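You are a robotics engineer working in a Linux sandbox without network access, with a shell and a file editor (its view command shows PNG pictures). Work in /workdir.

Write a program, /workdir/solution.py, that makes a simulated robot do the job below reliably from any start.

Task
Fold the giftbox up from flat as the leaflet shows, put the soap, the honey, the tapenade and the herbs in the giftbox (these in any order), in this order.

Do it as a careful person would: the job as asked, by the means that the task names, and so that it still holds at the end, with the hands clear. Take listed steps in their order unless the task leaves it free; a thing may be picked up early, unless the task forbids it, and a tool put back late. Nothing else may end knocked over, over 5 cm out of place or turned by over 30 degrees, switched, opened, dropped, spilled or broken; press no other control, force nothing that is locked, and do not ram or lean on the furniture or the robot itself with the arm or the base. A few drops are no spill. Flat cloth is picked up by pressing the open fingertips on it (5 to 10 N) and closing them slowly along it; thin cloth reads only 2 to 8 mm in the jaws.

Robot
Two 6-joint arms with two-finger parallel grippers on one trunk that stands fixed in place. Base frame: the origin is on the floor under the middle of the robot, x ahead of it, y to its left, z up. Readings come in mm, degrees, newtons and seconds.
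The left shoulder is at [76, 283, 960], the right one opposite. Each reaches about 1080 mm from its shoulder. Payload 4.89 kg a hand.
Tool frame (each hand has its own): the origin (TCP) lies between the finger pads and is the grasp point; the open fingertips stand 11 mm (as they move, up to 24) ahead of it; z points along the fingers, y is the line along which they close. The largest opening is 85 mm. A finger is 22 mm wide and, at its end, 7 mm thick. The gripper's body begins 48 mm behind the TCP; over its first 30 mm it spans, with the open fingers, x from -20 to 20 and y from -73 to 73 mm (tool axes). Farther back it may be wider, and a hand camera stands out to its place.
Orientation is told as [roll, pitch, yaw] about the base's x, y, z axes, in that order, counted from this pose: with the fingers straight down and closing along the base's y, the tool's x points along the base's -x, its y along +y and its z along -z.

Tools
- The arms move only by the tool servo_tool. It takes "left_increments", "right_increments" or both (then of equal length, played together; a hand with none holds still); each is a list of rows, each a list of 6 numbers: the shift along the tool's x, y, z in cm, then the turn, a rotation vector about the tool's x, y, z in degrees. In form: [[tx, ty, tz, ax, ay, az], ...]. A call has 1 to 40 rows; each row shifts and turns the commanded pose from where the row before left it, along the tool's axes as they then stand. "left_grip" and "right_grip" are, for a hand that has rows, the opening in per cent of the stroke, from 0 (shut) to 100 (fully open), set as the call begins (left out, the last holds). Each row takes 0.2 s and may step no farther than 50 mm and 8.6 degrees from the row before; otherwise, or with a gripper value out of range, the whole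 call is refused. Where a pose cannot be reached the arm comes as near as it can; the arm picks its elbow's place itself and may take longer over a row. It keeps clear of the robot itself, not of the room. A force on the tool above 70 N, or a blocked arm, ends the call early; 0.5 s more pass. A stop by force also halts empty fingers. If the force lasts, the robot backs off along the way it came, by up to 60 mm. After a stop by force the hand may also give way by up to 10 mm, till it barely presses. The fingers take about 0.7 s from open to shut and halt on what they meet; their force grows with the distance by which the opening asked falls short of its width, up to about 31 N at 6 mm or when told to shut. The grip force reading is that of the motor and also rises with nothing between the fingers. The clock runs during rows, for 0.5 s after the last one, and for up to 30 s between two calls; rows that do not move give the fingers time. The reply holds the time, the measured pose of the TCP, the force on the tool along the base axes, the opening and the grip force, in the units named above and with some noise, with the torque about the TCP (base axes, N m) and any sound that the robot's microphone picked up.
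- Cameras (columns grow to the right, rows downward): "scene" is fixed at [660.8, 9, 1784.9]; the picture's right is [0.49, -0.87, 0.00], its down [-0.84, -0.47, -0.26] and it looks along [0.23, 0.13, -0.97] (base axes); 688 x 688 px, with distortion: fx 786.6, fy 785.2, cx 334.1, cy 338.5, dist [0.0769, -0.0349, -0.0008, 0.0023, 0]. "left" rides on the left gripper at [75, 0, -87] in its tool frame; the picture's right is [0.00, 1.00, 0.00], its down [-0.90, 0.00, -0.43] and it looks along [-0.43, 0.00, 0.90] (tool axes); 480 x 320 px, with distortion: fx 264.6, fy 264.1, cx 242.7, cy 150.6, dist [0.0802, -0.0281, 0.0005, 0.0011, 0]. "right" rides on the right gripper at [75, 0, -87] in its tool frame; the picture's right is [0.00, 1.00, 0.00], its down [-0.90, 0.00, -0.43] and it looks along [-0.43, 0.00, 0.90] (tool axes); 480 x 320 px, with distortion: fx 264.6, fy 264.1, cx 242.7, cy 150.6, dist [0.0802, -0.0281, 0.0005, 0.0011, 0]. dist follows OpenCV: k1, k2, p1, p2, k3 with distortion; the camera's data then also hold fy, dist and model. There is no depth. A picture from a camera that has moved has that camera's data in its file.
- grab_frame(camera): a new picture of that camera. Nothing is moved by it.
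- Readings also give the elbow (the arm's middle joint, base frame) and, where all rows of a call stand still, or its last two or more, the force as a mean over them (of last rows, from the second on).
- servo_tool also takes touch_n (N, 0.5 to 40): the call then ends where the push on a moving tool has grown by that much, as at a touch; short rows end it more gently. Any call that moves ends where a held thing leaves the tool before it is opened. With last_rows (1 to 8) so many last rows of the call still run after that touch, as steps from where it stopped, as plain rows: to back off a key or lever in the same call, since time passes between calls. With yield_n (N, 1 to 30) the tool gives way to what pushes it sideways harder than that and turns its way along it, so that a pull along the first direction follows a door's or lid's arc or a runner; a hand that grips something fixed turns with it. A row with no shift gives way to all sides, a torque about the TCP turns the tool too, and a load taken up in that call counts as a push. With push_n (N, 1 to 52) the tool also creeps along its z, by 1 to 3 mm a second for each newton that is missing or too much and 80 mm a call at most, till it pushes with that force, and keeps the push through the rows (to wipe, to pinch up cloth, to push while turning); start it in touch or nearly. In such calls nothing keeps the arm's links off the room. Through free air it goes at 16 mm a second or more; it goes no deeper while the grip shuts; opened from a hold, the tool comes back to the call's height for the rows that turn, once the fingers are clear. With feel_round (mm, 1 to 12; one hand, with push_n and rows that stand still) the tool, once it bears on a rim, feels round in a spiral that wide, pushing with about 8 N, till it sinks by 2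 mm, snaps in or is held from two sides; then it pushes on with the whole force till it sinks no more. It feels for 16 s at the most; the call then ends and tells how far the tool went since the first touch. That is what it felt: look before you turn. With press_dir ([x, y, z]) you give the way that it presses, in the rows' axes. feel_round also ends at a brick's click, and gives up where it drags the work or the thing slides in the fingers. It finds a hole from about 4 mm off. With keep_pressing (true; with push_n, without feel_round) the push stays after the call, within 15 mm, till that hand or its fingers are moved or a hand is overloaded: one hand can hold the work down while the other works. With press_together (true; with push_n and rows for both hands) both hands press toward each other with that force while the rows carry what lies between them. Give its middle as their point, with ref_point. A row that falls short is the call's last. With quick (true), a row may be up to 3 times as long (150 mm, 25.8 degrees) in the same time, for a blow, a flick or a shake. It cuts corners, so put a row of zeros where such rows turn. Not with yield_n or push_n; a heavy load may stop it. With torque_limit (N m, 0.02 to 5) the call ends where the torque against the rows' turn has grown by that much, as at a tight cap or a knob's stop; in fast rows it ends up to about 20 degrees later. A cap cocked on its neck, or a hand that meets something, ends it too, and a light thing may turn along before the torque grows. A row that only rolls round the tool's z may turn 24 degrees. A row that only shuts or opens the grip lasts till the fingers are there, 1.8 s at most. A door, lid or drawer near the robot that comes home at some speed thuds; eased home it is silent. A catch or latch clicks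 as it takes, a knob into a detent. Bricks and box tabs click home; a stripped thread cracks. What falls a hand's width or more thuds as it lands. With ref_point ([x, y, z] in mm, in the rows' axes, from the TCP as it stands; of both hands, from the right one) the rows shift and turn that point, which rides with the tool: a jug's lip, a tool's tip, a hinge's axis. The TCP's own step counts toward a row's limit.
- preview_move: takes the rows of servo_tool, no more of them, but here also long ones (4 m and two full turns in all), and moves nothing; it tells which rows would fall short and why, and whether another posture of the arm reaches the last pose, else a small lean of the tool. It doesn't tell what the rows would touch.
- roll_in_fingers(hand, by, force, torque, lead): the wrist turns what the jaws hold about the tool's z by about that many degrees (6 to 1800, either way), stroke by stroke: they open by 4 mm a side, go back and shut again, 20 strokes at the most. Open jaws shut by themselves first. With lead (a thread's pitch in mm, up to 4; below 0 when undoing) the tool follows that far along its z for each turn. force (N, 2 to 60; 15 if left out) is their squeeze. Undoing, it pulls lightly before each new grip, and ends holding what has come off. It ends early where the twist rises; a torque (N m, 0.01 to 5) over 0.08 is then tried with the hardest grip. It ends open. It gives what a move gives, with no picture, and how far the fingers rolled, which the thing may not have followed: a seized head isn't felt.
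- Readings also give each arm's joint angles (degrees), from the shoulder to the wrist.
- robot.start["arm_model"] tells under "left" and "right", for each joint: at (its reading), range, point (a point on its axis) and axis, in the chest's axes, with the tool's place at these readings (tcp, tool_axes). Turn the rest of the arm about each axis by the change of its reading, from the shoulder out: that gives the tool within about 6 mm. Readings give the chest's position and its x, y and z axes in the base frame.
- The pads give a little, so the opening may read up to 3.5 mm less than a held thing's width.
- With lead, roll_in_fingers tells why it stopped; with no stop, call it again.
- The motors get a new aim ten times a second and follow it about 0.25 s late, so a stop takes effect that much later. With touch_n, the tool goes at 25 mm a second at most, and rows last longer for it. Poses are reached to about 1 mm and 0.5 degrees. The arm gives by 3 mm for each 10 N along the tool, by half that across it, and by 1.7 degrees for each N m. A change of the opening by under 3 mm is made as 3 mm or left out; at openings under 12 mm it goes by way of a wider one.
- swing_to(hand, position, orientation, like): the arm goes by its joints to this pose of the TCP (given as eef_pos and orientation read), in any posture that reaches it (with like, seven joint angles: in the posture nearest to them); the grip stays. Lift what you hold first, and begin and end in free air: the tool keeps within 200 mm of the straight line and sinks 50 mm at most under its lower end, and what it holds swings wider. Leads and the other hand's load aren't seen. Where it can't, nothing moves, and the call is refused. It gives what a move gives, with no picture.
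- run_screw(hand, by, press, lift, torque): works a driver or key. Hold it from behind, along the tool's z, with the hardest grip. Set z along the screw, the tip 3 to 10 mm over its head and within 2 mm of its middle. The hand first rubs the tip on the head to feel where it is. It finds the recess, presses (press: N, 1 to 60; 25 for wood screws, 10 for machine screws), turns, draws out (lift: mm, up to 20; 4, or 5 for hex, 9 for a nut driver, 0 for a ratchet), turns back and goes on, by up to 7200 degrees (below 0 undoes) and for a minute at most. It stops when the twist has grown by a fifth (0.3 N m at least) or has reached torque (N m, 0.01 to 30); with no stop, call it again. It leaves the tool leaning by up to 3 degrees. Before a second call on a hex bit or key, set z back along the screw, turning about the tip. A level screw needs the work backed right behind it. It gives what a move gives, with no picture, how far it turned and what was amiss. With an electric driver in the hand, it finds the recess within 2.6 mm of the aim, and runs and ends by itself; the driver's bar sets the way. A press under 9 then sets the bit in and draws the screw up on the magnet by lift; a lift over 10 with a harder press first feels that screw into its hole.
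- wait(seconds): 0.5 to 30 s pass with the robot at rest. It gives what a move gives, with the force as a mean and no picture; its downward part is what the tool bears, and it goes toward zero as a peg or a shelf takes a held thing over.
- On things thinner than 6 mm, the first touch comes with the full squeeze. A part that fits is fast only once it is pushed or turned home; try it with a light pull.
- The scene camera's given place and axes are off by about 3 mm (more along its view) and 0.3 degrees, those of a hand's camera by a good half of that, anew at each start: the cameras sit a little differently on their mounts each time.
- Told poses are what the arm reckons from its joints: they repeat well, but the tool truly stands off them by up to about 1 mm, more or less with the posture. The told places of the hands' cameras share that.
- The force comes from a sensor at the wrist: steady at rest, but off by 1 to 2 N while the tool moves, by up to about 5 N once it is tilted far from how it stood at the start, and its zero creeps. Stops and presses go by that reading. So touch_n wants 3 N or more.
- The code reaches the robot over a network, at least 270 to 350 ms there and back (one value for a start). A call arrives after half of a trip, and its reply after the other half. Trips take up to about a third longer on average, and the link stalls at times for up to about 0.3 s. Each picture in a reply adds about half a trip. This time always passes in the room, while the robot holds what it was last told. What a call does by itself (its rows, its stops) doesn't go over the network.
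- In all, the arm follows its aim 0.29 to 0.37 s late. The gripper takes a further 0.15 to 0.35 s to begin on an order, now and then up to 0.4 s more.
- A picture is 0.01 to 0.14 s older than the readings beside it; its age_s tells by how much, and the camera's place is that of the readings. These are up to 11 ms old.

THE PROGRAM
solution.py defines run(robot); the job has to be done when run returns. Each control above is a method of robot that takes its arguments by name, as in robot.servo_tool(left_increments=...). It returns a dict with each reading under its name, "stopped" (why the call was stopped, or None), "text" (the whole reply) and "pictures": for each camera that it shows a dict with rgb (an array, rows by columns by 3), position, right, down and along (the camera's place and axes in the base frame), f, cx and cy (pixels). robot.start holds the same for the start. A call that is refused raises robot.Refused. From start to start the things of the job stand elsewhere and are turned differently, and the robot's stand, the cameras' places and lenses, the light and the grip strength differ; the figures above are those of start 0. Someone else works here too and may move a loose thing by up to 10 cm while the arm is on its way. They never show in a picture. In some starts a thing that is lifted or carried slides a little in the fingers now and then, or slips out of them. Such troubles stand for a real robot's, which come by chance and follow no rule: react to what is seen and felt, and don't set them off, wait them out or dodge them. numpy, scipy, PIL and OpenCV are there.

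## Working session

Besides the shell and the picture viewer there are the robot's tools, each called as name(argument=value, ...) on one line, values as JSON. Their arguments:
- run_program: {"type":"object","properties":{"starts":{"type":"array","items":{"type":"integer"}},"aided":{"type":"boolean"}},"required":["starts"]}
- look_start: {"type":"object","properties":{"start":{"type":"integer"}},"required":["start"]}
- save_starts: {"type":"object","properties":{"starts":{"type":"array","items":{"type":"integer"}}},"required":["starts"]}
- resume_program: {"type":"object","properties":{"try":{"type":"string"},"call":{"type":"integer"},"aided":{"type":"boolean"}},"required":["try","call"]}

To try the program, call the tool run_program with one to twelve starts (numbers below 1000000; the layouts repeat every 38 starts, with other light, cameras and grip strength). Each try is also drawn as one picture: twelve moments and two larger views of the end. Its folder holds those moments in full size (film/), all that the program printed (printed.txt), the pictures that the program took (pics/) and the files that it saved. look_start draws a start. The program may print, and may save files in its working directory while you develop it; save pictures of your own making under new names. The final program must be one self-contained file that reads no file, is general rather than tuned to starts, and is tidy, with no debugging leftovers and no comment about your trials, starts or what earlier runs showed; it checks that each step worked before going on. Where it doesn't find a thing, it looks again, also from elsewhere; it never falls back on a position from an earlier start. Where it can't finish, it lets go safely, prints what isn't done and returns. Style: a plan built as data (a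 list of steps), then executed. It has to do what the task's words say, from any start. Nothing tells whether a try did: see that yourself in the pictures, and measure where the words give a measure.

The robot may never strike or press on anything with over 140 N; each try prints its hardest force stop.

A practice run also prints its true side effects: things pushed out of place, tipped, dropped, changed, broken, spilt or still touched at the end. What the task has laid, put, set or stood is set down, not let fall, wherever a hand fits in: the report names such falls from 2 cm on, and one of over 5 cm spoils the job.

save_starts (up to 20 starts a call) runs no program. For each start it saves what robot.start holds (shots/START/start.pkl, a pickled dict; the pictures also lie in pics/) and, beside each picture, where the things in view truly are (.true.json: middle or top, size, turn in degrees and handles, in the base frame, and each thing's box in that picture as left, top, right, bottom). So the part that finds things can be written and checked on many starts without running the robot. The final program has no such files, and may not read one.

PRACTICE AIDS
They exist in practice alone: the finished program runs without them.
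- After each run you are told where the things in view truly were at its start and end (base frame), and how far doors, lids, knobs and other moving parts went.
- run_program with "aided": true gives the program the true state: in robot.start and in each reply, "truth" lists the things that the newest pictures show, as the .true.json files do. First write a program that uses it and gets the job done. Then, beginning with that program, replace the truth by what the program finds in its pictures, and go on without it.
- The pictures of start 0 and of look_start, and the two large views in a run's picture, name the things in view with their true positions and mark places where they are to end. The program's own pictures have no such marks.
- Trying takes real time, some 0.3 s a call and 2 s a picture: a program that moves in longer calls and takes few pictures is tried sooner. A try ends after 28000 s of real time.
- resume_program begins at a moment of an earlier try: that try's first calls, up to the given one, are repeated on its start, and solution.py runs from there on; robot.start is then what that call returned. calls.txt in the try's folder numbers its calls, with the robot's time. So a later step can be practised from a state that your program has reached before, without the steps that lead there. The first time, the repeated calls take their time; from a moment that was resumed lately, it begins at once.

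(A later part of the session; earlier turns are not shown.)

resume_program(try="049_start1336", call=224, aided=true)

```text
start 1336: the program ran to its end; ended at 2615 s after 1085 calls; force stops 0; side effects: none; picture: runs/059_start1336/film.png
truly, at the start (base frame, mm): giftbox middle [817.0, 30.0, 766.0], turned -80.0 degrees; soap middle [999.0, 174.0, 786.0], turned -73.0 degrees; giftbox inside top [821.0, 31.0, 767.0], turned -80.0 degrees; honey middle [995.0, 284.0, 796.0], turned -88.0 degrees; tapenade middle [986.0, -192.0, 796.0], turned -91.0 degrees; herbs middle [988.0, -82.0, 798.0], turned -91.0 degrees; giftbox left front ear middle [717.0, 129.0, 766.0], turned to 0.0 degrees (shut 90.0, open 0.0); giftbox left inner wall middle [789.0, 189.0, 766.0], turned to 0.0 degrees (shut 90.0, open 0.0); giftbox left wall top middle [793.0, 166.0, 766.0], turned to 0.0 degrees (shut 90.0, open 0.0); giftbox right front ear middle [757.0, -97.0, 766.0], turned to 0.0 degrees (shut 90.0, open 0.0); giftbox left outer wall middle [798.0, 142.0, 766.0], turned to 0.0 degrees (shut 90.0, open 0.0); giftbox front wall middle [735.0, 16.0, 766.0], turned to 0.0 degrees (shut 90.0, open 0.0); giftbox right inner wall middle [845.0, -128.0, 766.0], turned to 0.0 degrees (shut 90.0, open 0.0); giftbox right wall top middle [841.0, -105.0, 766.0], turned to 0.0 degrees (shut 90.0, open 0.0); giftbox right outer wall middle [837.0, -81.0, 766.0], turned to 0.0 degrees (shut 90.0, open 0.0); giftbox left back ear middle [878.0, 158.0, 766.0], turned to 0.0 degrees (shut 90.0, open 0.0)
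truly, at the end (base frame, mm): giftbox middle [741.0, 50.0, 766.0], turned 89.0 degrees; soap middle [999.0, 174.0, 786.0], turned -73.0 degrees; giftbox inside top [737.0, 50.0, 767.0], turned 89.0 degrees; honey middle [765.0, 7.0, 788.0], turned -179.0 degrees; tapenade middle [1028.0, -185.0, 795.0], turned 140.0 degrees; herbs middle [710.0, 83.0, 786.0], turned 90.0 degrees; giftbox right wall top middle [742.0, 138.0, 810.0], turned to 88.7 degrees (shut 90.0, open 0.0); giftbox front wall middle [802.0, 48.0, 788.0], turned to 89.4 degrees (shut 90.0, open 0.0); giftbox left wall top middle [739.0, -39.0, 810.0], turned to 88.7 degrees (shut 90.0, open 0.0); giftbox back wall middle [680.0, 51.0, 788.0], turned to 90.1 degrees (shut 90.0, open 0.0); giftbox right inner wall middle [742.0, 135.0, 788.0], turned to 90.3 degrees (shut 90.0, open 0.0); giftbox left inner wall middle [739.0, -36.0, 788.0], turned to 90.3 degrees (shut 90.0, open 0.0); giftbox right outer wall middle [742.0, 141.0, 788.0], turned to 89.4 degrees (shut 90.0, open 0.0); giftbox left outer wall middle [739.0, -41.0, 788.0], turned to 89.4 degrees (shut 90.0, open 0.0); giftbox right back ear middle [708.0, 139.0, 786.0], turned to 89.5 degrees (shut 90.0, open 0.0); giftbox left back ear middle [705.0, -38.0, 786.0], turned to 89.5 degrees (shut 90.0, open 0.0)
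truly, parts that move: giftbox left front ear turns from 90 (shut) to 0 (open) degrees: 0 at the start, -12.7 to 158.2 on the way, 89.5 at the end; giftbox left inner wall turns from 90 (shut) to 0 (open) degrees: 0 at the start, 0 to 106.2 on the way, 90.3 at the end; giftbox left wall top turns from 90 (shut) to 0 (open) degrees: 0 at the start, 0 to 103.4 on the way, 88.7 at the end; giftbox right front ear turns from 90 (shut) to 0 (open) degrees: 0 at the start, -12.7 to 156.5 on the way, 89.5 at the end; giftbox left outer wall turns from 90 (shut) to 0 (open) degrees: 0 at the start, 0 to 90.6 on the way, 89.4 at the end; giftbox front wall turns from 90 (shut) to 0 (open) degrees: 0 at the start, 0 to 143.9 on the way, 89.4 at the end; giftbox right inner wall turns from 90 (shut) to 0 (open) degrees: 0 at the start, 0 to 107 on the way, 90.3 at the end; giftbox right wall top turns from 90 (shut) to 0 (open) degrees: 0 at the start, 0 to 103.7 on the way, 88.7 at the end
```

```bash
cd /workdir && grep -E 'LIE|GRIP|TROUBLE|FIT2|INSIDE' runs/059*/log.txt | tr '\n' ' ' | sed 's/  LIE/\nLIE/g' | cut -c1-250; ls -la runs/059*/data*
```

```text
  FIT2 honey [994.7 283.2 774.5] yaw 0 tip 0 m 0.94 ERR [-0.3 -0.8  1.5] 2.0 0 
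LIE honey [754.0, 263.0, 787.0] yaw 90 true 1.0 90   GRIP 46.0 46.0 
LIE honey [996.0, 268.0, 795.0] yaw 54 true -36.0 90   GRIP 46.0 46.00000000000007 TROUBLE the left hand fell short of its aim 
LIE honey [999.0, 259.0, 795.0] yaw 18 true -70.0 90   GRIP 44.0 44.00000000000004 
LIE honey [994.0, 266.0, 795.0] yaw -18 true -107.0 90   GRIP 43.2 44.00000000000004 
LIE honey [994.0, 269.0, 795.0] yaw -54 true -142.0 90   GRIP 46.4 46.000000000000085 
LIE honey [996.0, 269.0, 795.0] yaw -90 true -179.0 90   GRIP 46.0 46.0 
LIE honey [1004.0, 263.0, 795.0] yaw -126 true 146.0 90   GRIP 46.0 46.00000000000009 
LIE honey [997.0, 263.0, 795.0] yaw -162 true 110.0 90   GRIP 43.2 44.00000000000004 
LIE honey [993.0, 269.0, 795.0] yaw -198 true 74.0 90   GRIP 43.2 44.00000000000003 
LIE honey [995.0, 268.0, 795.0] yaw -234 true 37.0 90   GRIP 46.0 46.000000000000085 
LIE honey [991.0, 269.0, 795.0] yaw -270 true 1.0 90   GRIP 46.0 46.0   FIT2 honey [997.6 266.8 774. ] yaw 52 tip 90 m 0.91 ERR [ 0.6 -1.2  5. ] 54.0 90   INSIDE 0.00 0.45 0.00 0.02   FIT2 tapenade [ 985.8 -192.2  774. ] yaw 0 tip 0 m 0.97 ERR [-0.2 
LIE tapenade [772.0, -164.0, 787.0] yaw -90 true 180.0 90   GRIP 46.0 46.0 
LIE tapenade [988.0, -176.0, 795.0] yaw -54 true -144.0 90   GRIP 46.0 46.00000000000006 
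LIE tapenade [987.0, -177.0, 795.0] yaw -18 true -108.0 90   GRIP 43.6 44.000000000000036 
LIE tapenade [985.0, -177.0, 795.0] yaw 18 true -72.0 90   GRIP 44.0 44.000000000000036 
LIE tapenade [988.0, -180.0, 795.0] yaw 54 true -36.0 90   GRIP 46.0 46.00000000000006 
LIE tapenade [986.0, -176.0, 795.0] yaw 90 true 0.0 90   GRIP 46.0 46.0 
LIE tapenade [995.0, -171.0, 795.0] yaw 126 true 36.0 90   GRIP 46.0 46.000000000000085 
LIE tapenade [986.0, -178.0, 795.0] yaw 162 true 72.0 90   GRIP 43.2 44.000000000000036 
LIE tapenade [985.0, -178.0, 795.0] yaw 198 true 108.0 90   GRIP 43.2 44.000000000000036 
LIE tapenade [986.0, -178.0, 795.0] yaw 234 true 144.0 90   GRIP 46.0 46.00000000000006 
LIE tapenade [992.0, -176.0, 795.0] yaw 270 true -180.0 90   GRIP 46.0 46.0   INSIDE 0.00 0.43 0.00 0.02   INSIDE 0.00 0.46 0.00 0.02   TROUBLE Trouble('the tapenade cannot be seen in the giftbox')   INSIDE 0.00 0.43 0.00 0.02   INSIDE 0.00 0.48 0.00
LIE herbs [773.0, -156.0, 785.0] yaw -90 true 180.0 90   GRIP 50.0 50.0 
LIE herbs [989.0, -120.0, 793.0] yaw -54 true -144.0 90   GRIP 50.4 50.00000000000007 
LIE herbs [989.0, -121.0, 792.0] yaw -18 true -107.0 90   GRIP 33.6 39.000000000000014 TROUBLE the herbs slipped out 
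LIE herbs [995.0, -129.0, 793.0] yaw -18 true -109.0 90   GRIP 0.0 39.000000000000014 TROUBLE the herbs slipped out 
LIE herbs [1000.0, -127.0, 793.0] yaw -18 true -98.0 90   GRIP 0.0 39.000000000000014 TROUBLE the herbs slipped out 
LIE herbs [1000.0, -127.0, 793.0] yaw -18 true -98.0 90   GRIP 39.2 39.000000000000014 
LIE herbs [1000.0, -116.0, 793.0] yaw 18 true -73.0 90   GRIP 37.6 39.000000000000014 
LIE herbs [997.0, -119.0, 792.0] yaw 54 true -36.0 90   GRIP 50.0 50.00000000000007 
LIE herbs [990.0, -122.0, 793.0] yaw 90 true 1.0 90   GRIP 50.0 50.0 
LIE herbs [989.0, -122.0, 793.0] yaw 126 true 36.0 90   GRIP 50.0 50.000000000000064 
LIE herbs [995.0, -103.0, 793.0] yaw 162 true 72.0 90   GRIP 39.2 39.000000000000014   FIT2 herbs [ 990.5 -123.2  776. ] yaw -158 tip 90 m 0.97 ERR [ 0.5 -0.2  7. ] 21.0 84   INSIDE 0.09 0.42 0.00 0.80 
-rw-r--r-- 1 agent agent 19013722 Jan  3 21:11 runs/059_start1336/data_herbs.pkl
-rw-r--r-- 1 agent agent 17122794 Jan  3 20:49 runs/059_start1336/data_honey.pkl
-rw-r--r-- 1 agent agent 18883536 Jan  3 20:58 runs/059_start1336/data_tapenade.pkl
```

```bash
cd /workdir; ls; ls src my runs | head -150; wc -l src/*.py
```

```text
my
pics
runs
shots
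solution.py
src
start0
my:
all.jpg
arm.py
avg.npy
avg.png
e1.py
e2.py
e3.py
e4.py
e5.py
e6.py
e7.py
exp.py
exp_data.py
exp_drop.py
exp_lay.py
exp_open.py
g1.py
g2.py
g3.py
g4.py
g5.py
g6.py
g7.py
g8.py
g9.py
h1.py
h2.py
h3.py
h4.py
h5.py
h6.py
h7.py
h8.py
h9.py
i1.py
i2.py
i3.py
i4.py
j1.py
j2.py
j3.py
l.sh
last.sh
leaf.png
lib.py
log.sh
log.txt
m.png
m1.py
m2.py
mont.py
mont0.jpg
mont1.jpg
mont2.jpg
mont3.jpg
s.py
sol.py
sol_old.py
t.py
util.py
v.jpg
v1.jpg
vis0.py
x1.py
x2.py
x3.py
x4.py
x5.py

runs:
003_start0
004_start0
005_start0
006_start0
007_start0
008_start0
009_start19
009_start3
009_start4
010_start0
011_start0
012_start0
013_start0
014_start0
015_start0
016_start0
017_start0
018_start0
019_start0
020_start0
021_start0
022_start0
023_start0
024_start1
024_start11
024_start29
025_start1
025_start11
026_start2
027_start13
027_start16
027_start20
027_start24
027_start29
027_start33
027_start6
027_start7
028_start11
028_start13
028_start20
029_start29
030_start16
030_start22
030_start24
030_start33
030_start4
030_start5
030_start8
030_start9
031_start16
032_start16
033_start24
034_start24
035_start24
036_start24
037_start24
038_start10
038_start12
038_start14
038_start15
038_start5
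038_start8
039_start12
040_start12
041_start12
042_start12
042_start17
042_start18
042_start21
042_start23
042_start25
043_start26
043_start27
043_start28
043_start30
043_start31
044_start32
044_start34
044_start35
  257 src/a_base.py
  219 src/b_box.py
   12 src/build.py
  131 src/c_goods.py
  445 src/d_fold.py
   90 src/dev.py
  158 src/e_pack.py
    4 src/ed.py
   82 src/f_plan.py
 1398 total
```

```bash
cd /workdir/src; cat c_goods.py
```

```text
# ---------------------------------------------------------------- the goods and how they are seen

TRAY_FLOOR = 8.0
RING = np.array([(cos(angle), sin(angle)) for angle in range(0, 360, 15)])
PLAIN, COLOURED, LABELLED = (0, 0), (1, 0), (0, 1)   # a labelled band has the colour only part way round
BAR = vec((-1, -1), (1, -1), (1, 1), (-1, 1)) * (40 / 65, 1)


@dataclass(frozen=True, eq=False)
class Good:
    name: str
    width: float                     # between the fingers
    height: float
    section: np.ndarray              # its outline from above, in half widths
    bands: tuple                     # from the foot up: bottom, top and kind
    colour: object                   # from a picture's red and yellow: 1 on its colour, 0 elsewhere
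    spot: tuple                      # its place in the box


SOAP = Good("soap", 65, 26, BAR, ((0, 26, COLOURED),),
            lambda red, yellow: -1.1 - 4.5 * yellow, (26, 26))
HONEY = Good("honey", 44, 46, RING, ((0, 6, COLOURED), (6, 26, LABELLED), (26, 46, COLOURED)),
             lambda red, yellow: np.minimum(5 * (yellow - red) - 0.75, 10 * red + 4.2), (26, -44))
TAPENADE = Good("tapenade", 44, 46, RING, ((0, 35, PLAIN), (35, 46, COLOURED)),
                lambda red, yellow: 3 * red - 0.75, (-27, -44))
HERBS = Good("herbs", 39, 50, RING, ((0, 4, PLAIN), (4, 38, LABELLED), (38, 50, COLOURED)),
             lambda red, yellow: np.minimum(-1.75 - 6 * red, 5 * yellow + 1.1), (-27, 36))
GOODS = (SOAP, HONEY, TAPENADE, HERBS)


def colour_map(picture, good):
    return np.clip(good.colour(picture.red, picture.yellow), 0, 1).astype(np.float32)


def solids(good, lie):
    """The corners of a good's bands. Its lie is a dict of "x", "y", "z" (what it rests on), "yaw", "tip"."""
    outline = np.c_[good.section * good.width / 2, np.full(len(good.section), -good.height / 2)]
    axes = rot(Z, lie["yaw"]) @ rot(Y, lie["tip"])
    corners = np.array([np.vstack([outline + bottom * Z, outline + top * Z]) @ axes.T
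                        for bottom, top, _ in good.bands])
    return corners + vec(lie["x"], lie["y"], lie["z"] - corners[..., 2].min())


def matcher(pictures, good, near):
    """A function that tells, from 0 to 1, how well a lie near the given one explains the colours."""
    windows = []
    for picture in pictures:
        middle = frame_of(near).point(good.height / 2 * Z)
        pitch = 1.2 * picture.focal[0] / np.linalg.norm(middle - picture.eye)
        corner = picture.project(middle) - 48 * pitch
        pixels = corner + pitch * np.stack(np.meshgrid(np.arange(96), np.arange(96)), -1)
        windows.append((picture, corner, pitch, np.nan_to_num(sample(colour_map(picture, good), pixels))))

    def match(lie):
        shared = total = 0.0
        bands = list(zip(solids(good, lie), good.bands))
        for picture, corner, pitch, seen in windows:
            drawn = np.zeros((192, 192, 2), np.float32)
            for corners, band in sorted(bands, key=lambda each: -np.linalg.norm(each[0].mean(0) - picture.eye)):
                pixels = picture.project(corners + lie["swell"] * (corners - corners.mean(0)))
                hull = cv2.convexHull(np.int32(16 * (pixels - corner) / pitch + 4.5))
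                cv2.fillConvexPoly(drawn, hull, band[2], shift=3)
            drawn, label = cv2.split(cv2.resize(drawn, seen.shape, interpolation=cv2.INTER_AREA))
            drawn += label * np.sum(label * seen) / (label.sum() + 1)
            shared, total = shared + 2 * np.sum(drawn * seen), total + np.sum(drawn ** 2 + seen ** 2)
        return shared / (total + 1)

    return match


def climb(match, lie, steps):
    """The best lie near the given one, by steps that halve."""
    best = match(lie)
    for size in (8, 4, 2, 1, 0.5):
        for _ in range(8):
            trials = [corrected(lie, step, sign * size * vec(*step.values())) for step in steps for sign in (1, -1)]
            scores = [match(trial) for trial in trials]
            if max(scores) <= best:
                break
            best, lie = max(scores), trials[np.argmax(scores)]
    return {**lie, "match": best}


def fit_good(pictures, good, near):
    """The good's lie. It is taken for fallen over only where that explains the pictures clearly better."""
    match = matcher(pictures, good, near)
    steps = [{"x": 1}, {"y": 1}]
    if len(pictures) > 1:
        sight = frame_of(near).origin - np.mean([picture.eye for picture in pictures], 0)
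        steps += [dict(zip("xyz", sight / sight[2])), {"swell": 0.01}]
    turning = [*steps, {"yaw": 2}]
    if good.section is RING:
        fits = [climb(match, {**near, "yaw": 0, "tip": 0}, steps)]
    else:
        fits = [climb(match, {**near, "yaw": near["yaw"] + turn, "tip": 0}, turning) for turn in (0, 90)]
    if max(fit["match"] for fit in fits) < 0.93:
        fits += [climb(match, {**near, "yaw": yaw, "tip": 90}, turning) for yaw in range(-180, 180, 60)]
    return max(fits, key=lambda fit: fit["match"] - 0.03 * bool(fit["tip"]))


def search_good(picture, good, bench, box):
    """The best lie for the good on the table outside the box, as far as this picture shows it."""
    xs, ys = np.arange(-30, 420, 4.0), np.arange(-500, 500, 4.0)
    level = Frame(bench.point((TRAY_FLOOR + 0.8 * good.height) * Z), bench.yaw)
    card = filled(picture.red.shape, [picture.project(face) for face in card_faces(box, picture.eye)])
    colour = colour_map(picture, good) * (1 - cv2.dilate(card, np.ones((5, 5), np.uint8)))
    top = np.nan_to_num(sample(colour, picture.project(level.grid(xs, ys))))
    blobs = cv2.GaussianBlur(top, (0, 0), 3) - cv2.GaussianBlur(top, (0, 0), 10)
    fits = [{"match": 0.0}]
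    for _ in range(3):
        _, strength, _, (column, row) = cv2.minMaxLoc(blobs)
        if strength > 0.15:
            cv2.circle(blobs, (column, row), 14, 0.0, -1)
            place = Frame(bench.point((xs[column], ys[row], TRAY_FLOOR)), 0)
            fit = fit_good([picture], good, placed({"swell": 0.0}, place))
            foot = frame_of(fit).origin
            clearance = np.abs(frame_of(box).local(foot)[:2]) - (HALF_WIDTH, HALF_LENGTH)
            if clearance.max() > 10 and bench.local(foot)[0] < xs[-1]:
                fits.append(fit)
    return max(fits, key=lambda fit: fit["match"])


def shows_inside(picture, good, box):
    """From 0 to 1, how clearly a picture from above shows the good in the box."""
    rim = Frame(frame_of(box).point(WALL_HEIGHT * Z), box["yaw"])
    pixels = picture.project(rim.grid(np.arange(-54, 55, 2.0), np.arange(-78, 79, 2.0)))
    not_card = picture.card - picture.log[..., 2] < 1.1
    seen = np.nan_to_num(sample(colour_map(picture, good) * not_card, pixels))
    return cv2.blur(seen, (11, 11), borderType=cv2.BORDER_CONSTANT).max()
```

```bash
cd /workdir/src; cat e_pack.py f_plan.py build.py
```

```text
# ---------------------------------------------------------------- packing

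ARM_AXIS = vec(60, 420)              # the left arm swings about a vertical through this point
WRIST_REACH = 897.0                  # and brings its wrist this far from there
HAND_LENGTH = 242.0                  # from the wrist to the TCP
CARRY_HEIGHT = 72.0                  # of a good's foot over the table


@dataclass(frozen=True)
class Hold:
    """How a good sits in a hand."""
    good: Good
    source: Frame
    side: int
    height: float
    lean: np.ndarray
    width: float

    def pose(self, foot, lift=0.0):
        """The TCP pose that holds the good so far over a place."""
        return foot.pose((self.height + lift) * Z, self.lean, tip_at(self.width) - 12 * Z)


def reach_tilt(side, place, yaw=0.0):
    """How far the hand, so turned, has to lean back to reach a place."""
    for tilt in range(60):
        wrist = place[:2] - HAND_LENGTH * sin(tilt) * vec(cos(yaw), sin(yaw))
        if np.linalg.norm(wrist - ARM_AXIS * (1, side)) < WRIST_REACH:
            return tilt
    return 60


def easiest_grip(good, lie, side):
    """The tilt and the turn of that grip on a good for which the hand leans least."""
    turns = [(lie["yaw"] + turn + 90) % 180 - 90 for turn in ((0, 90) if good.section is RING else (0,))]
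    return min(((reach_tilt(side, frame_of(lie).origin, turn), turn) for turn in turns),
               key=lambda grip: (grip[0], abs(grip[1])))


def spot_good(job, good):
    """Look over the table, from one place after another, for a good outside the box."""
    def pictures():
        for ahead, tilt in ((300, 22), (110, 5)):
            for side in (LEFT, RIGHT) if good in (SOAP, HONEY) else (RIGHT, LEFT):
                park(job, -side)
                yield view(job, side, Frame(job.bench.point((ahead, side * 170, 0)), 0), 380, tilt)
        yield from overviews(job)

    best = {"match": 0.0}
    for picture in pictures():
        best = max(best, search_good(picture, good, job.bench, job.box), key=lambda lie: lie["match"])
        if best["match"] > 0.83:
            break
    return best if best["match"] > 0.76 else None


def watch_box(job, side):
    """Look at the box from one side, clear of the other hand. Tells whether it is where it was."""
    before = job.frame
    lean = rot(Y, -reach_tilt(side, before.origin)) @ rot(X, -side * 25)
    job.arms.move(side, [Frame(before.origin, 0).pose((-40, side * 270, 220), lean)], grip=WIDE_OPEN, rest=1)
    picture = job.arms.look(HAND[side])
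    box = fit_box([picture], job.box, LOOSE)
    if edge_evidence([picture], box).mean() > 0.6 and off_by(frame_of(box), before, 50) < 9:
        return True
    box = fit_box([picture], search_box(picture, box, 130, np.arange(-36, 37, 3), [box["z"]], 3), LOOSE)
    expect(edge_evidence([picture], box).mean() > 0.6, "the giftbox is not where it was")
    job.box = box
    return False


def take(job, good, lie):
    """Measure a good from close by, and lift it."""
    arms, nearer = job.arms, nearer_hand(lie)
    side = min((nearer, -nearer), key=lambda each: easiest_grip(good, lie, each)[0])
    tilt = reach_tilt(side, frame_of(lie).origin)
    park(job, -side)
    pictures = [view(job, side, Frame(frame_of(lie).origin + (0, side * aside, 25), 0), 230, tilt + more)
                for aside, more in ((30, 3), (-50, 28))]
    lie = fit_good(pictures, good, lie)
    expect(lie["match"] > 0.75 and -6 < lie["z"] - job.box["z"] < 18, f"lost sight of the {good.name}")
    tilt, turn = easiest_grip(good, lie, side)
    foot = Frame(frame_of(lie).origin, turn)
    _, width, tall = np.ptp(foot.local(solids(good, lie)), axis=(0, 1))
    hold = Hold(good, foot, side, max(tall - 16, 19), rot(Y, -tilt), width)
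    place, axes = hold.pose(foot)
    arms.move(side, [(place - 55 * axes[:, 2], axes)], rest=1)
    expect(matcher([arms.look(HAND[side])], good, lie)(lie) > 0.7, f"the {good.name} moved")
    feel_to(job, side, (place, axes))
    arms.grip(side, 0)
    expect(abs(arms.opening(side) - width) < 6, f"the fingers missed the {good.name}")
    job.hold = hold
    carry(job, hold.pose(foot, job.box["z"] + CARRY_HEIGHT - lie["z"]))


def carry(job, *poses, step=30.0, touch=None):
    hold = job.hold
    end = job.arms.move(hold.side, poses, step=step, touch=touch)
    if end == "slip" or job.arms.opening(hold.side) < hold.width - 10:
        job.hold = None
        raise Trouble(f"the {hold.good.name} slipped out")
    return end


def set_down(job, foot):
    """Lower the held good until it stands. Tells whether that is as deep as it should be."""
    hold = job.hold
    touched = carry(job, hold.pose(foot, -10), step=4, touch=4) == "touch"
    return touched and job.arms.pose(hold.side)[0][2] < hold.pose(foot, 20)[0][2]


def let_go(job):
    hold, job.hold = job.hold, None
    job.arms.grip(hold.side, hold.width + 8)
    job.arms.shift(hold.side, 90 * Z, step=20)


def put_back(job):
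    source = job.hold.source
    carry(job, job.hold.pose(source, job.box["z"] + CARRY_HEIGHT - source.origin[2]))
    set_down(job, source)
    let_go(job)


def put_in(job):
    """Carry the held good to its place in the box, and set it down there."""
    hold = job.hold
    for _ in range(3):
        foot = Frame(job.frame.point((*hold.good.spot, CARD)), job.frame.yaw)
        carry(job, hold.pose(foot, CARRY_HEIGHT))
        if not watch_box(job, -hold.side):
            continue
        if set_down(job, foot):
            return let_go(job)
        carry(job, hold.pose(foot, CARRY_HEIGHT))
        put_back(job)
        raise Trouble(f"the {hold.good.name} did not go down into the giftbox")
    raise Trouble("the giftbox does not stay in its place")


def check_inside(job, good, side):
    park(job, -side)
    survey(job, side)
    lean = reach_tilt(side, job.frame.origin + 100 * X)
    pictures = (view(job, side, job.frame, 300, lean + tilt) for tilt in (-10, 2))
    expect(any(shows_inside(picture, good, job.box) > 0.33 for picture in pictures),
           f"the {good.name} cannot be seen in the giftbox")


def pack(job, good):
    if not job.hold and (lie := spot_good(job, good)):
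        take(job, good, lie)
    side = job.hold.side if job.hold else LEFT
    if job.hold:
        put_in(job)
    check_inside(job, good, side)


# ---------------------------------------------------------------- the plan

TRIES = 6


def back_off(job):
    """Take the hands clear, a pressing one last. A held good stays held, just above the others."""
    arms = job.arms
    for side in sorted(HAND, key=lambda each: arms.force(each)[2]):
        if job.hold and job.hold.side == side:
            place, axes = arms.aim[side]
            carry(job, (vec(*place[:2], job.hold.pose(job.frame, CARRY_HEIGHT)[0][2]), axes))
        else:
            if arms.grips[side] == 0 and arms.opening(side) > 0.8:
                arms.grip(side, max(arms.opening(side) + 10, 44))
            park(job, side)


def stand_clear(job):
    back_off(job)
    if job.hold:
        put_back(job)
        back_off(job)


@dataclass(frozen=True)
class Step:
    name: str
    action: object
    arguments: tuple = ()
    needed_later: bool = True


STAND_CLEAR = Step("take the hands clear", stand_clear)
PLAN = [
    Step("find the flat giftbox", find_blank),
    Step("find the table's edge", find_bench),
    Step("slide the giftbox to the edge", slide_to_edge),
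    Step("calibrate the left camera", calibrate, (LEFT,)),
    Step("calibrate the right camera", calibrate, (RIGHT,)),
    Step("fold the first long wall up", fold_near_wall),
    Step("turn the giftbox round", turn_round),
    Step("fold the second long wall up", fold_near_wall),
    Step("fold the left ears in", fold_ears, (LEFT,)),
    Step("fold the right ears in", fold_ears, (RIGHT,)),
    Step("raise the right end wall", raise_end, (RIGHT,)),
    Step("raise the left end wall", raise_end, (LEFT,)),
    Step("roll the left end wall over its ears", close_end, (LEFT,)),
    Step("press the left tabs home", press_tabs, (LEFT,), needed_later=False),
    Step("roll the right end wall over its ears", close_end, (RIGHT,)),
    Step("press the right tabs home", press_tabs, (RIGHT,), needed_later=False),
    Step("slide the giftbox back from the edge", slide_back),
    *(Step(f"put the {good.name} in the giftbox", pack, (good,), needed_later=False) for good in GOODS),
]


def attempt(job, step):
    """Carry a step out, starting it afresh after trouble. Tells whether it worked."""
    for tried in range(TRIES):
        try:
            if tried:
                back_off(job)
                if job.bench and not job.hold:
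                    survey(job, nearer_hand(job.box))
            step.action(job, *step.arguments)
            return True
        except (Trouble, job.arms.robot.Refused) as trouble:
            print(f"Trouble when trying to {step.name}: {trouble}.")
    return False


def run(robot):
    job, undone = Job(robot), []
    for step in PLAN:
        if any(earlier.needed_later for earlier in undone):
            undone.append(step)
        elif not attempt(job, step):
            undone.append(step)
            attempt(job, STAND_CLEAR)
    if not attempt(job, STAND_CLEAR):
        undone.append(STAND_CLEAR)
    print("Not done: " + "; ".join(step.name for step in undone) + "." if undone else "The job is done.")
import sys,glob,pickle,os
# build.py final | dev [try call [to]]   (EXP=file appends an experiment)
src=''.join(open(f).read() for f in sorted(glob.glob('/workdir/src/?_*.py')))
if sys.argv[1]=='dev':
    st,fr,n=None,0,0;to=int(sys.argv[4]) if len(sys.argv)>4 else 99
    if len(sys.argv)>3 and sys.argv[2]!='-':
        st=open('/workdir/runs/%s/state%s.pkl'%(sys.argv[2],sys.argv[3]),'rb').read();fr,n,_=pickle.loads(st)
    src+='\nFROM,TO,N0,STATE=%d,%d,%d,%r\n'%(fr,to,n,st)+open('/workdir/src/dev.py').read()
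    if os.environ.get('EXP'): src+=open(os.environ['EXP']).read()
open('/workdir/solution.py','w').write(src)
compile(src,'solution.py','exec')
open('/workdir/my/sol.py','w').write(''.join(open(f).read() for f in sorted(glob.glob('/workdir/src/?_*.py'))))
```

```bash
cd /workdir/src; cat a_base.py
```

```text
"""Fold the giftbox up from flat, then put the soap, the honey, the tapenade and the herbs in it.

Lengths are in mm and angles in degrees. In the box's own frame, x runs across the box away from
the robot, y along it to the left, and z up from the table. The blank is folded at the table's
front edge, where a finger can get under the panels that overhang it.
"""
from copy import copy
from dataclasses import dataclass
from itertools import chain

import cv2
import numpy as np
from scipy.optimize import least_squares
from scipy.spatial.transform import Rotation

LEFT, RIGHT = 1, -1
FAR, NEAR = 1, -1
HAND = {LEFT: "left", RIGHT: "right"}
X, Y, Z = np.eye(3)
UPRIGHT = np.eye(3)
FINGERS_DOWN = np.diag([-1.0, 1.0, -1.0])
SHUT_TIP = 23.8                      # the shut fingertips stand this far ahead of the TCP
WIDE_OPEN = 85.0
HAND_CAMERA = np.array([75.0, 0.0, -87.0])
WOOD = np.log(np.float32([205, 140, 100]))   # about how the table top looks


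class Trouble(Exception):
    """A step did not go as planned."""


# ---------------------------------------------------------------- geometry

def vec(*values):
    return np.array(values, float)


def cos(angle):
    return np.cos(np.radians(angle))


def sin(angle):
    return np.sin(np.radians(angle))


def rot(axis, angle):
    return Rotation.from_rotvec(axis * np.radians(angle)).as_matrix()


def tip_at(opening):
    """The middle between the fingertips, in the tool's frame."""
    return vec(0, 0, np.interp(opening, [20, 40, 60, 85], [SHUT_TIP, 22.4, 18.8, 11.9]))


class Frame:
    """A place on the table and a turn about the vertical."""

    def __init__(self, origin, yaw):
        self.origin, self.yaw, self.axes = vec(*origin), yaw, rot(Z, yaw)

    def point(self, local):
        return self.origin + np.asarray(local, float) @ self.axes.T

    def local(self, point):
        return (point - self.origin) @ self.axes

    def pose(self, local, lean=UPRIGHT, tip=(0, 0, SHUT_TIP)):
        """The TCP pose that brings the tool's point `tip` to `local`, with the hand so leant."""
        axes = self.axes @ lean @ FINGERS_DOWN
        return self.point(local) - axes @ vec(*tip), axes

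    def toward(self, other, share):
        return Frame(self.origin + share * (other.origin - self.origin),
                     self.yaw + share * (other.yaw - self.yaw))

    def grid(self, xs, ys):
        x, y = np.meshgrid(xs, ys)
        return self.point(np.stack([x, y, np.zeros_like(x)], -1))


# ---------------------------------------------------------------- the arms

class Arms:
    """Moves one hand at a time through absolute poses, and keeps the latest readings."""

    def __init__(self, robot):
        self.robot = robot
        self.readings = dict(robot.start)
        self.aim = {side: self.pose(side) for side in HAND}
        self.mounts = {}             # how far each camera sits off its told place
        self.woods = {}              # the table's colour in each camera
        self.grips = dict.fromkeys(HAND, WIDE_OPEN)   # the openings last asked for
        self.clicks = 0              # heard since last reset

    def pose(self, side):
        turn = Rotation.from_euler("xyz", self.readings[HAND[side] + "_orientation"], degrees=True)
        return vec(*self.readings[HAND[side] + "_eef_pos"]), turn.as_matrix() @ FINGERS_DOWN

    def force(self, side):
        return vec(*self.readings[HAND[side] + "_force"])

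    def opening(self, side):
        return self.readings[HAND[side] + "_grip_width"]

    def look(self, camera):
        picture = Picture(self.robot.grab_frame(camera=camera)["pictures"][camera], self.woods.get(camera, WOOD))
        return picture.remounted(self.mounts.get(camera, np.zeros(6)))

    def move(self, side, poses, grip=None, step=45.0, rest=0, touch=None):
        """Go through the poses. Tells how it ended: "there", "touch" or "slip"."""
        path = [self.aim[side]]
        for place, axes in poses:
            start, start_axes = path[-1]
            turn = Rotation.from_matrix(start_axes.T @ axes).as_rotvec()
            rows = max(np.linalg.norm(place - start) / step, np.degrees(np.linalg.norm(turn)) / 8, 1)
            for share in np.linspace(0, 1, int(np.ceil(rows)) + 1)[1:]:
                path.append((start + share * (place - start),
                             start_axes @ Rotation.from_rotvec(share * turn).as_matrix()))
        path += path[-1:] * rest
        for first in range(0, len(path) - 1, 40):
            end = self._play(side, path[first:first + 41], grip, touch)
            if end != "there":
                return end
        return "there"

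    def shift(self, side, by, **how):
        place, axes = self.aim[side]
        return self.move(side, [(place + by, axes)], **how)

    def grip(self, side, opening):
        return self.move(side, [self.aim[side]], grip=opening, rest=5)

    def _play(self, side, path, grip, touch):
        rows = [[*(axes.T @ (to - at) / 10).tolist(),
                 *Rotation.from_matrix(axes.T @ to_axes).as_rotvec(degrees=True).tolist()]
                for (at, axes), (to, to_axes) in zip(path, path[1:])]
        order = {HAND[side] + "_increments": rows}
        if grip is not None:
            self.grips[side] = grip
            order[HAND[side] + "_grip"] = float(np.clip(100 * grip / WIDE_OPEN, 0, 100))
        if touch:
            order["touch_n"] = touch
        reply = self.robot.servo_tool(**order)
        self.readings.update(reply)
        self.clicks += sum(line.count("click") for line in reply["text"].splitlines() if line.startswith("heard"))
        if reply["stopped"]:
            return self._stopped(side, path, reply["stopped"])
        return self._arrived(side, *path[-1], in_reach="out of reach" not in reply["text"])

    def _arrived(self, side, place, axes, in_reach):
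        """A hand that bears on nothing shows where the robot truly aims it."""
        self.aim[side] = self.pose(side)
        miss, force = self.pose(side)[0] - place, np.linalg.norm(self.force(side))
        if np.linalg.norm(miss) > 15 + 0.7 * force:
            raise Trouble(f"the {HAND[side]} hand fell short of its aim")
        if in_reach:
            self.aim[side] = place + (0.7 if force < 2.5 else 0) * miss, axes
        return "there"

    def _stopped(self, side, path, why):
        """Any stop but a touch relaxes both arms, so the other hand has to press anew."""
        if "row's line" in why:
            self.aim[side] = nearest_on(path, self.pose(side)[0])
            return "touch"
        pressing, self.aim = self.aim[-side], {each: self.pose(each) for each in HAND}
        if "left the tool" not in why:
            raise Trouble(why)
        if np.linalg.norm(pressing[0] - self.aim[-side][0]) > 2:
            self.move(-side, [pressing], rest=1)
        return "slip"


def nearest_on(path, place):
    """The pose on a path that lies nearest to a place."""
    poses = []
    for (start, _), (end, axes) in zip(path, path[1:]):
        way = end - start
        poses.append((start + way * np.clip((place - start) @ way / max(way @ way, 1e-9), 0, 1), axes))
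    return min(poses, key=lambda pose: np.linalg.norm(pose[0] - place))


def view_pose(frame, distance, tilt):
    """The pose from which a hand's camera sees the frame's origin clear of the fingers."""
    sight = vec(-sin(13), 0, cos(13))
    return frame.pose((0, 0, 0), rot(Y, -tilt), HAND_CAMERA + distance * sight)


# ---------------------------------------------------------------- pictures

class Picture:
    """A camera's picture with its geometry. Colours are logarithms, counted from the table's wood."""

    def __init__(self, data, wood=WOOD):
        self.log = np.log(cv2.GaussianBlur(np.asarray(data["rgb"], np.float32), (0, 0), 0.6) + 10) - wood
        self.red = self.log[..., 0] - self.log[..., 1]
        self.yellow = self.log[..., 1] - self.log[..., 2]
        self.card = self.yellow - self.red
        self.eye = vec(*data["position"])
        self.axes = np.array([data["right"], data["down"], data["along"]], float)
        self.focal = vec(data["f"], data.get("fy", data["f"]))
        self.centre = vec(data["cx"], data["cy"])
        self.dist = vec(*data.get("dist", [0] * 5))

    def remounted(self, error):
        """The same picture, with the camera shifted and turned along its own axes."""
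        other = copy(self)
        other.eye = self.eye + error[:3] @ self.axes
        other.axes = Rotation.from_rotvec(error[3:], degrees=True).as_matrix() @ self.axes
        return other

    def project(self, points):
        seen = (points - self.eye) @ self.axes.T
        depth = np.maximum(seen[..., 2], 1.0)
        x, y = seen[..., 0] / depth, seen[..., 1] / depth
        k1, k2, p1, p2, k3 = self.dist
        r = np.minimum(x * x + y * y, 2.0)
        gain = 1 + r * (k1 + r * (k2 + r * k3))
        bent = np.stack([x * gain + 2 * p1 * x * y + p2 * (r + 2 * x * x),
                         y * gain + 2 * p2 * x * y + p1 * (r + 2 * y * y)], -1)
        return self.centre + self.focal * np.clip(bent, -5, 5)

    def cast(self, points, height):
        """Where the lines of sight through the points meet a level plane."""
        return self.eye + (points - self.eye) * (height - self.eye[2]) / (points[..., 2:] - self.eye[2])


def sample(image, pixels):
    """The image's values at a table of pixels; NaN outside it."""
    if not pixels.size:
        return np.zeros(pixels.shape[:2])
    pixels = pixels.astype(np.float32)
    return cv2.remap(image, pixels[..., 0], pixels[..., 1], cv2.INTER_LINEAR,
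                     borderMode=cv2.BORDER_CONSTANT, borderValue=(np.nan,) * 4)


def table_colour(pictures, frame):
    """The colour of the table top beside and behind a place."""
    spots = np.vstack([frame.grid(np.linspace(0, 130, 14), [-240, -220, 220, 240]),
                       frame.grid(np.linspace(125, 170, 14), np.arange(-150, 151, 50))])
    return np.nanmedian([sample(picture.log, picture.project(spots)) for picture in pictures], (0, 1, 2))


def find_table_edge(picture, near, reach, step):
    """The straight step from the dark floor to the light table top, as a frame on it, or None."""
    light = picture.log @ np.float32([1, 1, -1])
    xs, ys = np.arange(-reach, reach, step), np.arange(-330, 331, 6.0)
    best, edge = 0.08, None
    for turn in np.arange(-4, 4.01, 0.1) * step:
        frame = Frame(near.origin, near.yaw + turn)
        top = sample(light, picture.project(frame.grid(xs, ys)))
        rise = np.minimum(top[:, 6:-2] - top[:, 2:-6], top[:, 8:] - top[:, :-8])
        score = np.nansum(0.4 * np.tanh(rise / 0.4), 0) / np.maximum(np.isfinite(rise).sum(0), 50)
        if score.max() > best:
            best, edge = score.max(), Frame(frame.point((xs[score.argmax() + 4], 0, 0)), frame.yaw)
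    return edge
```

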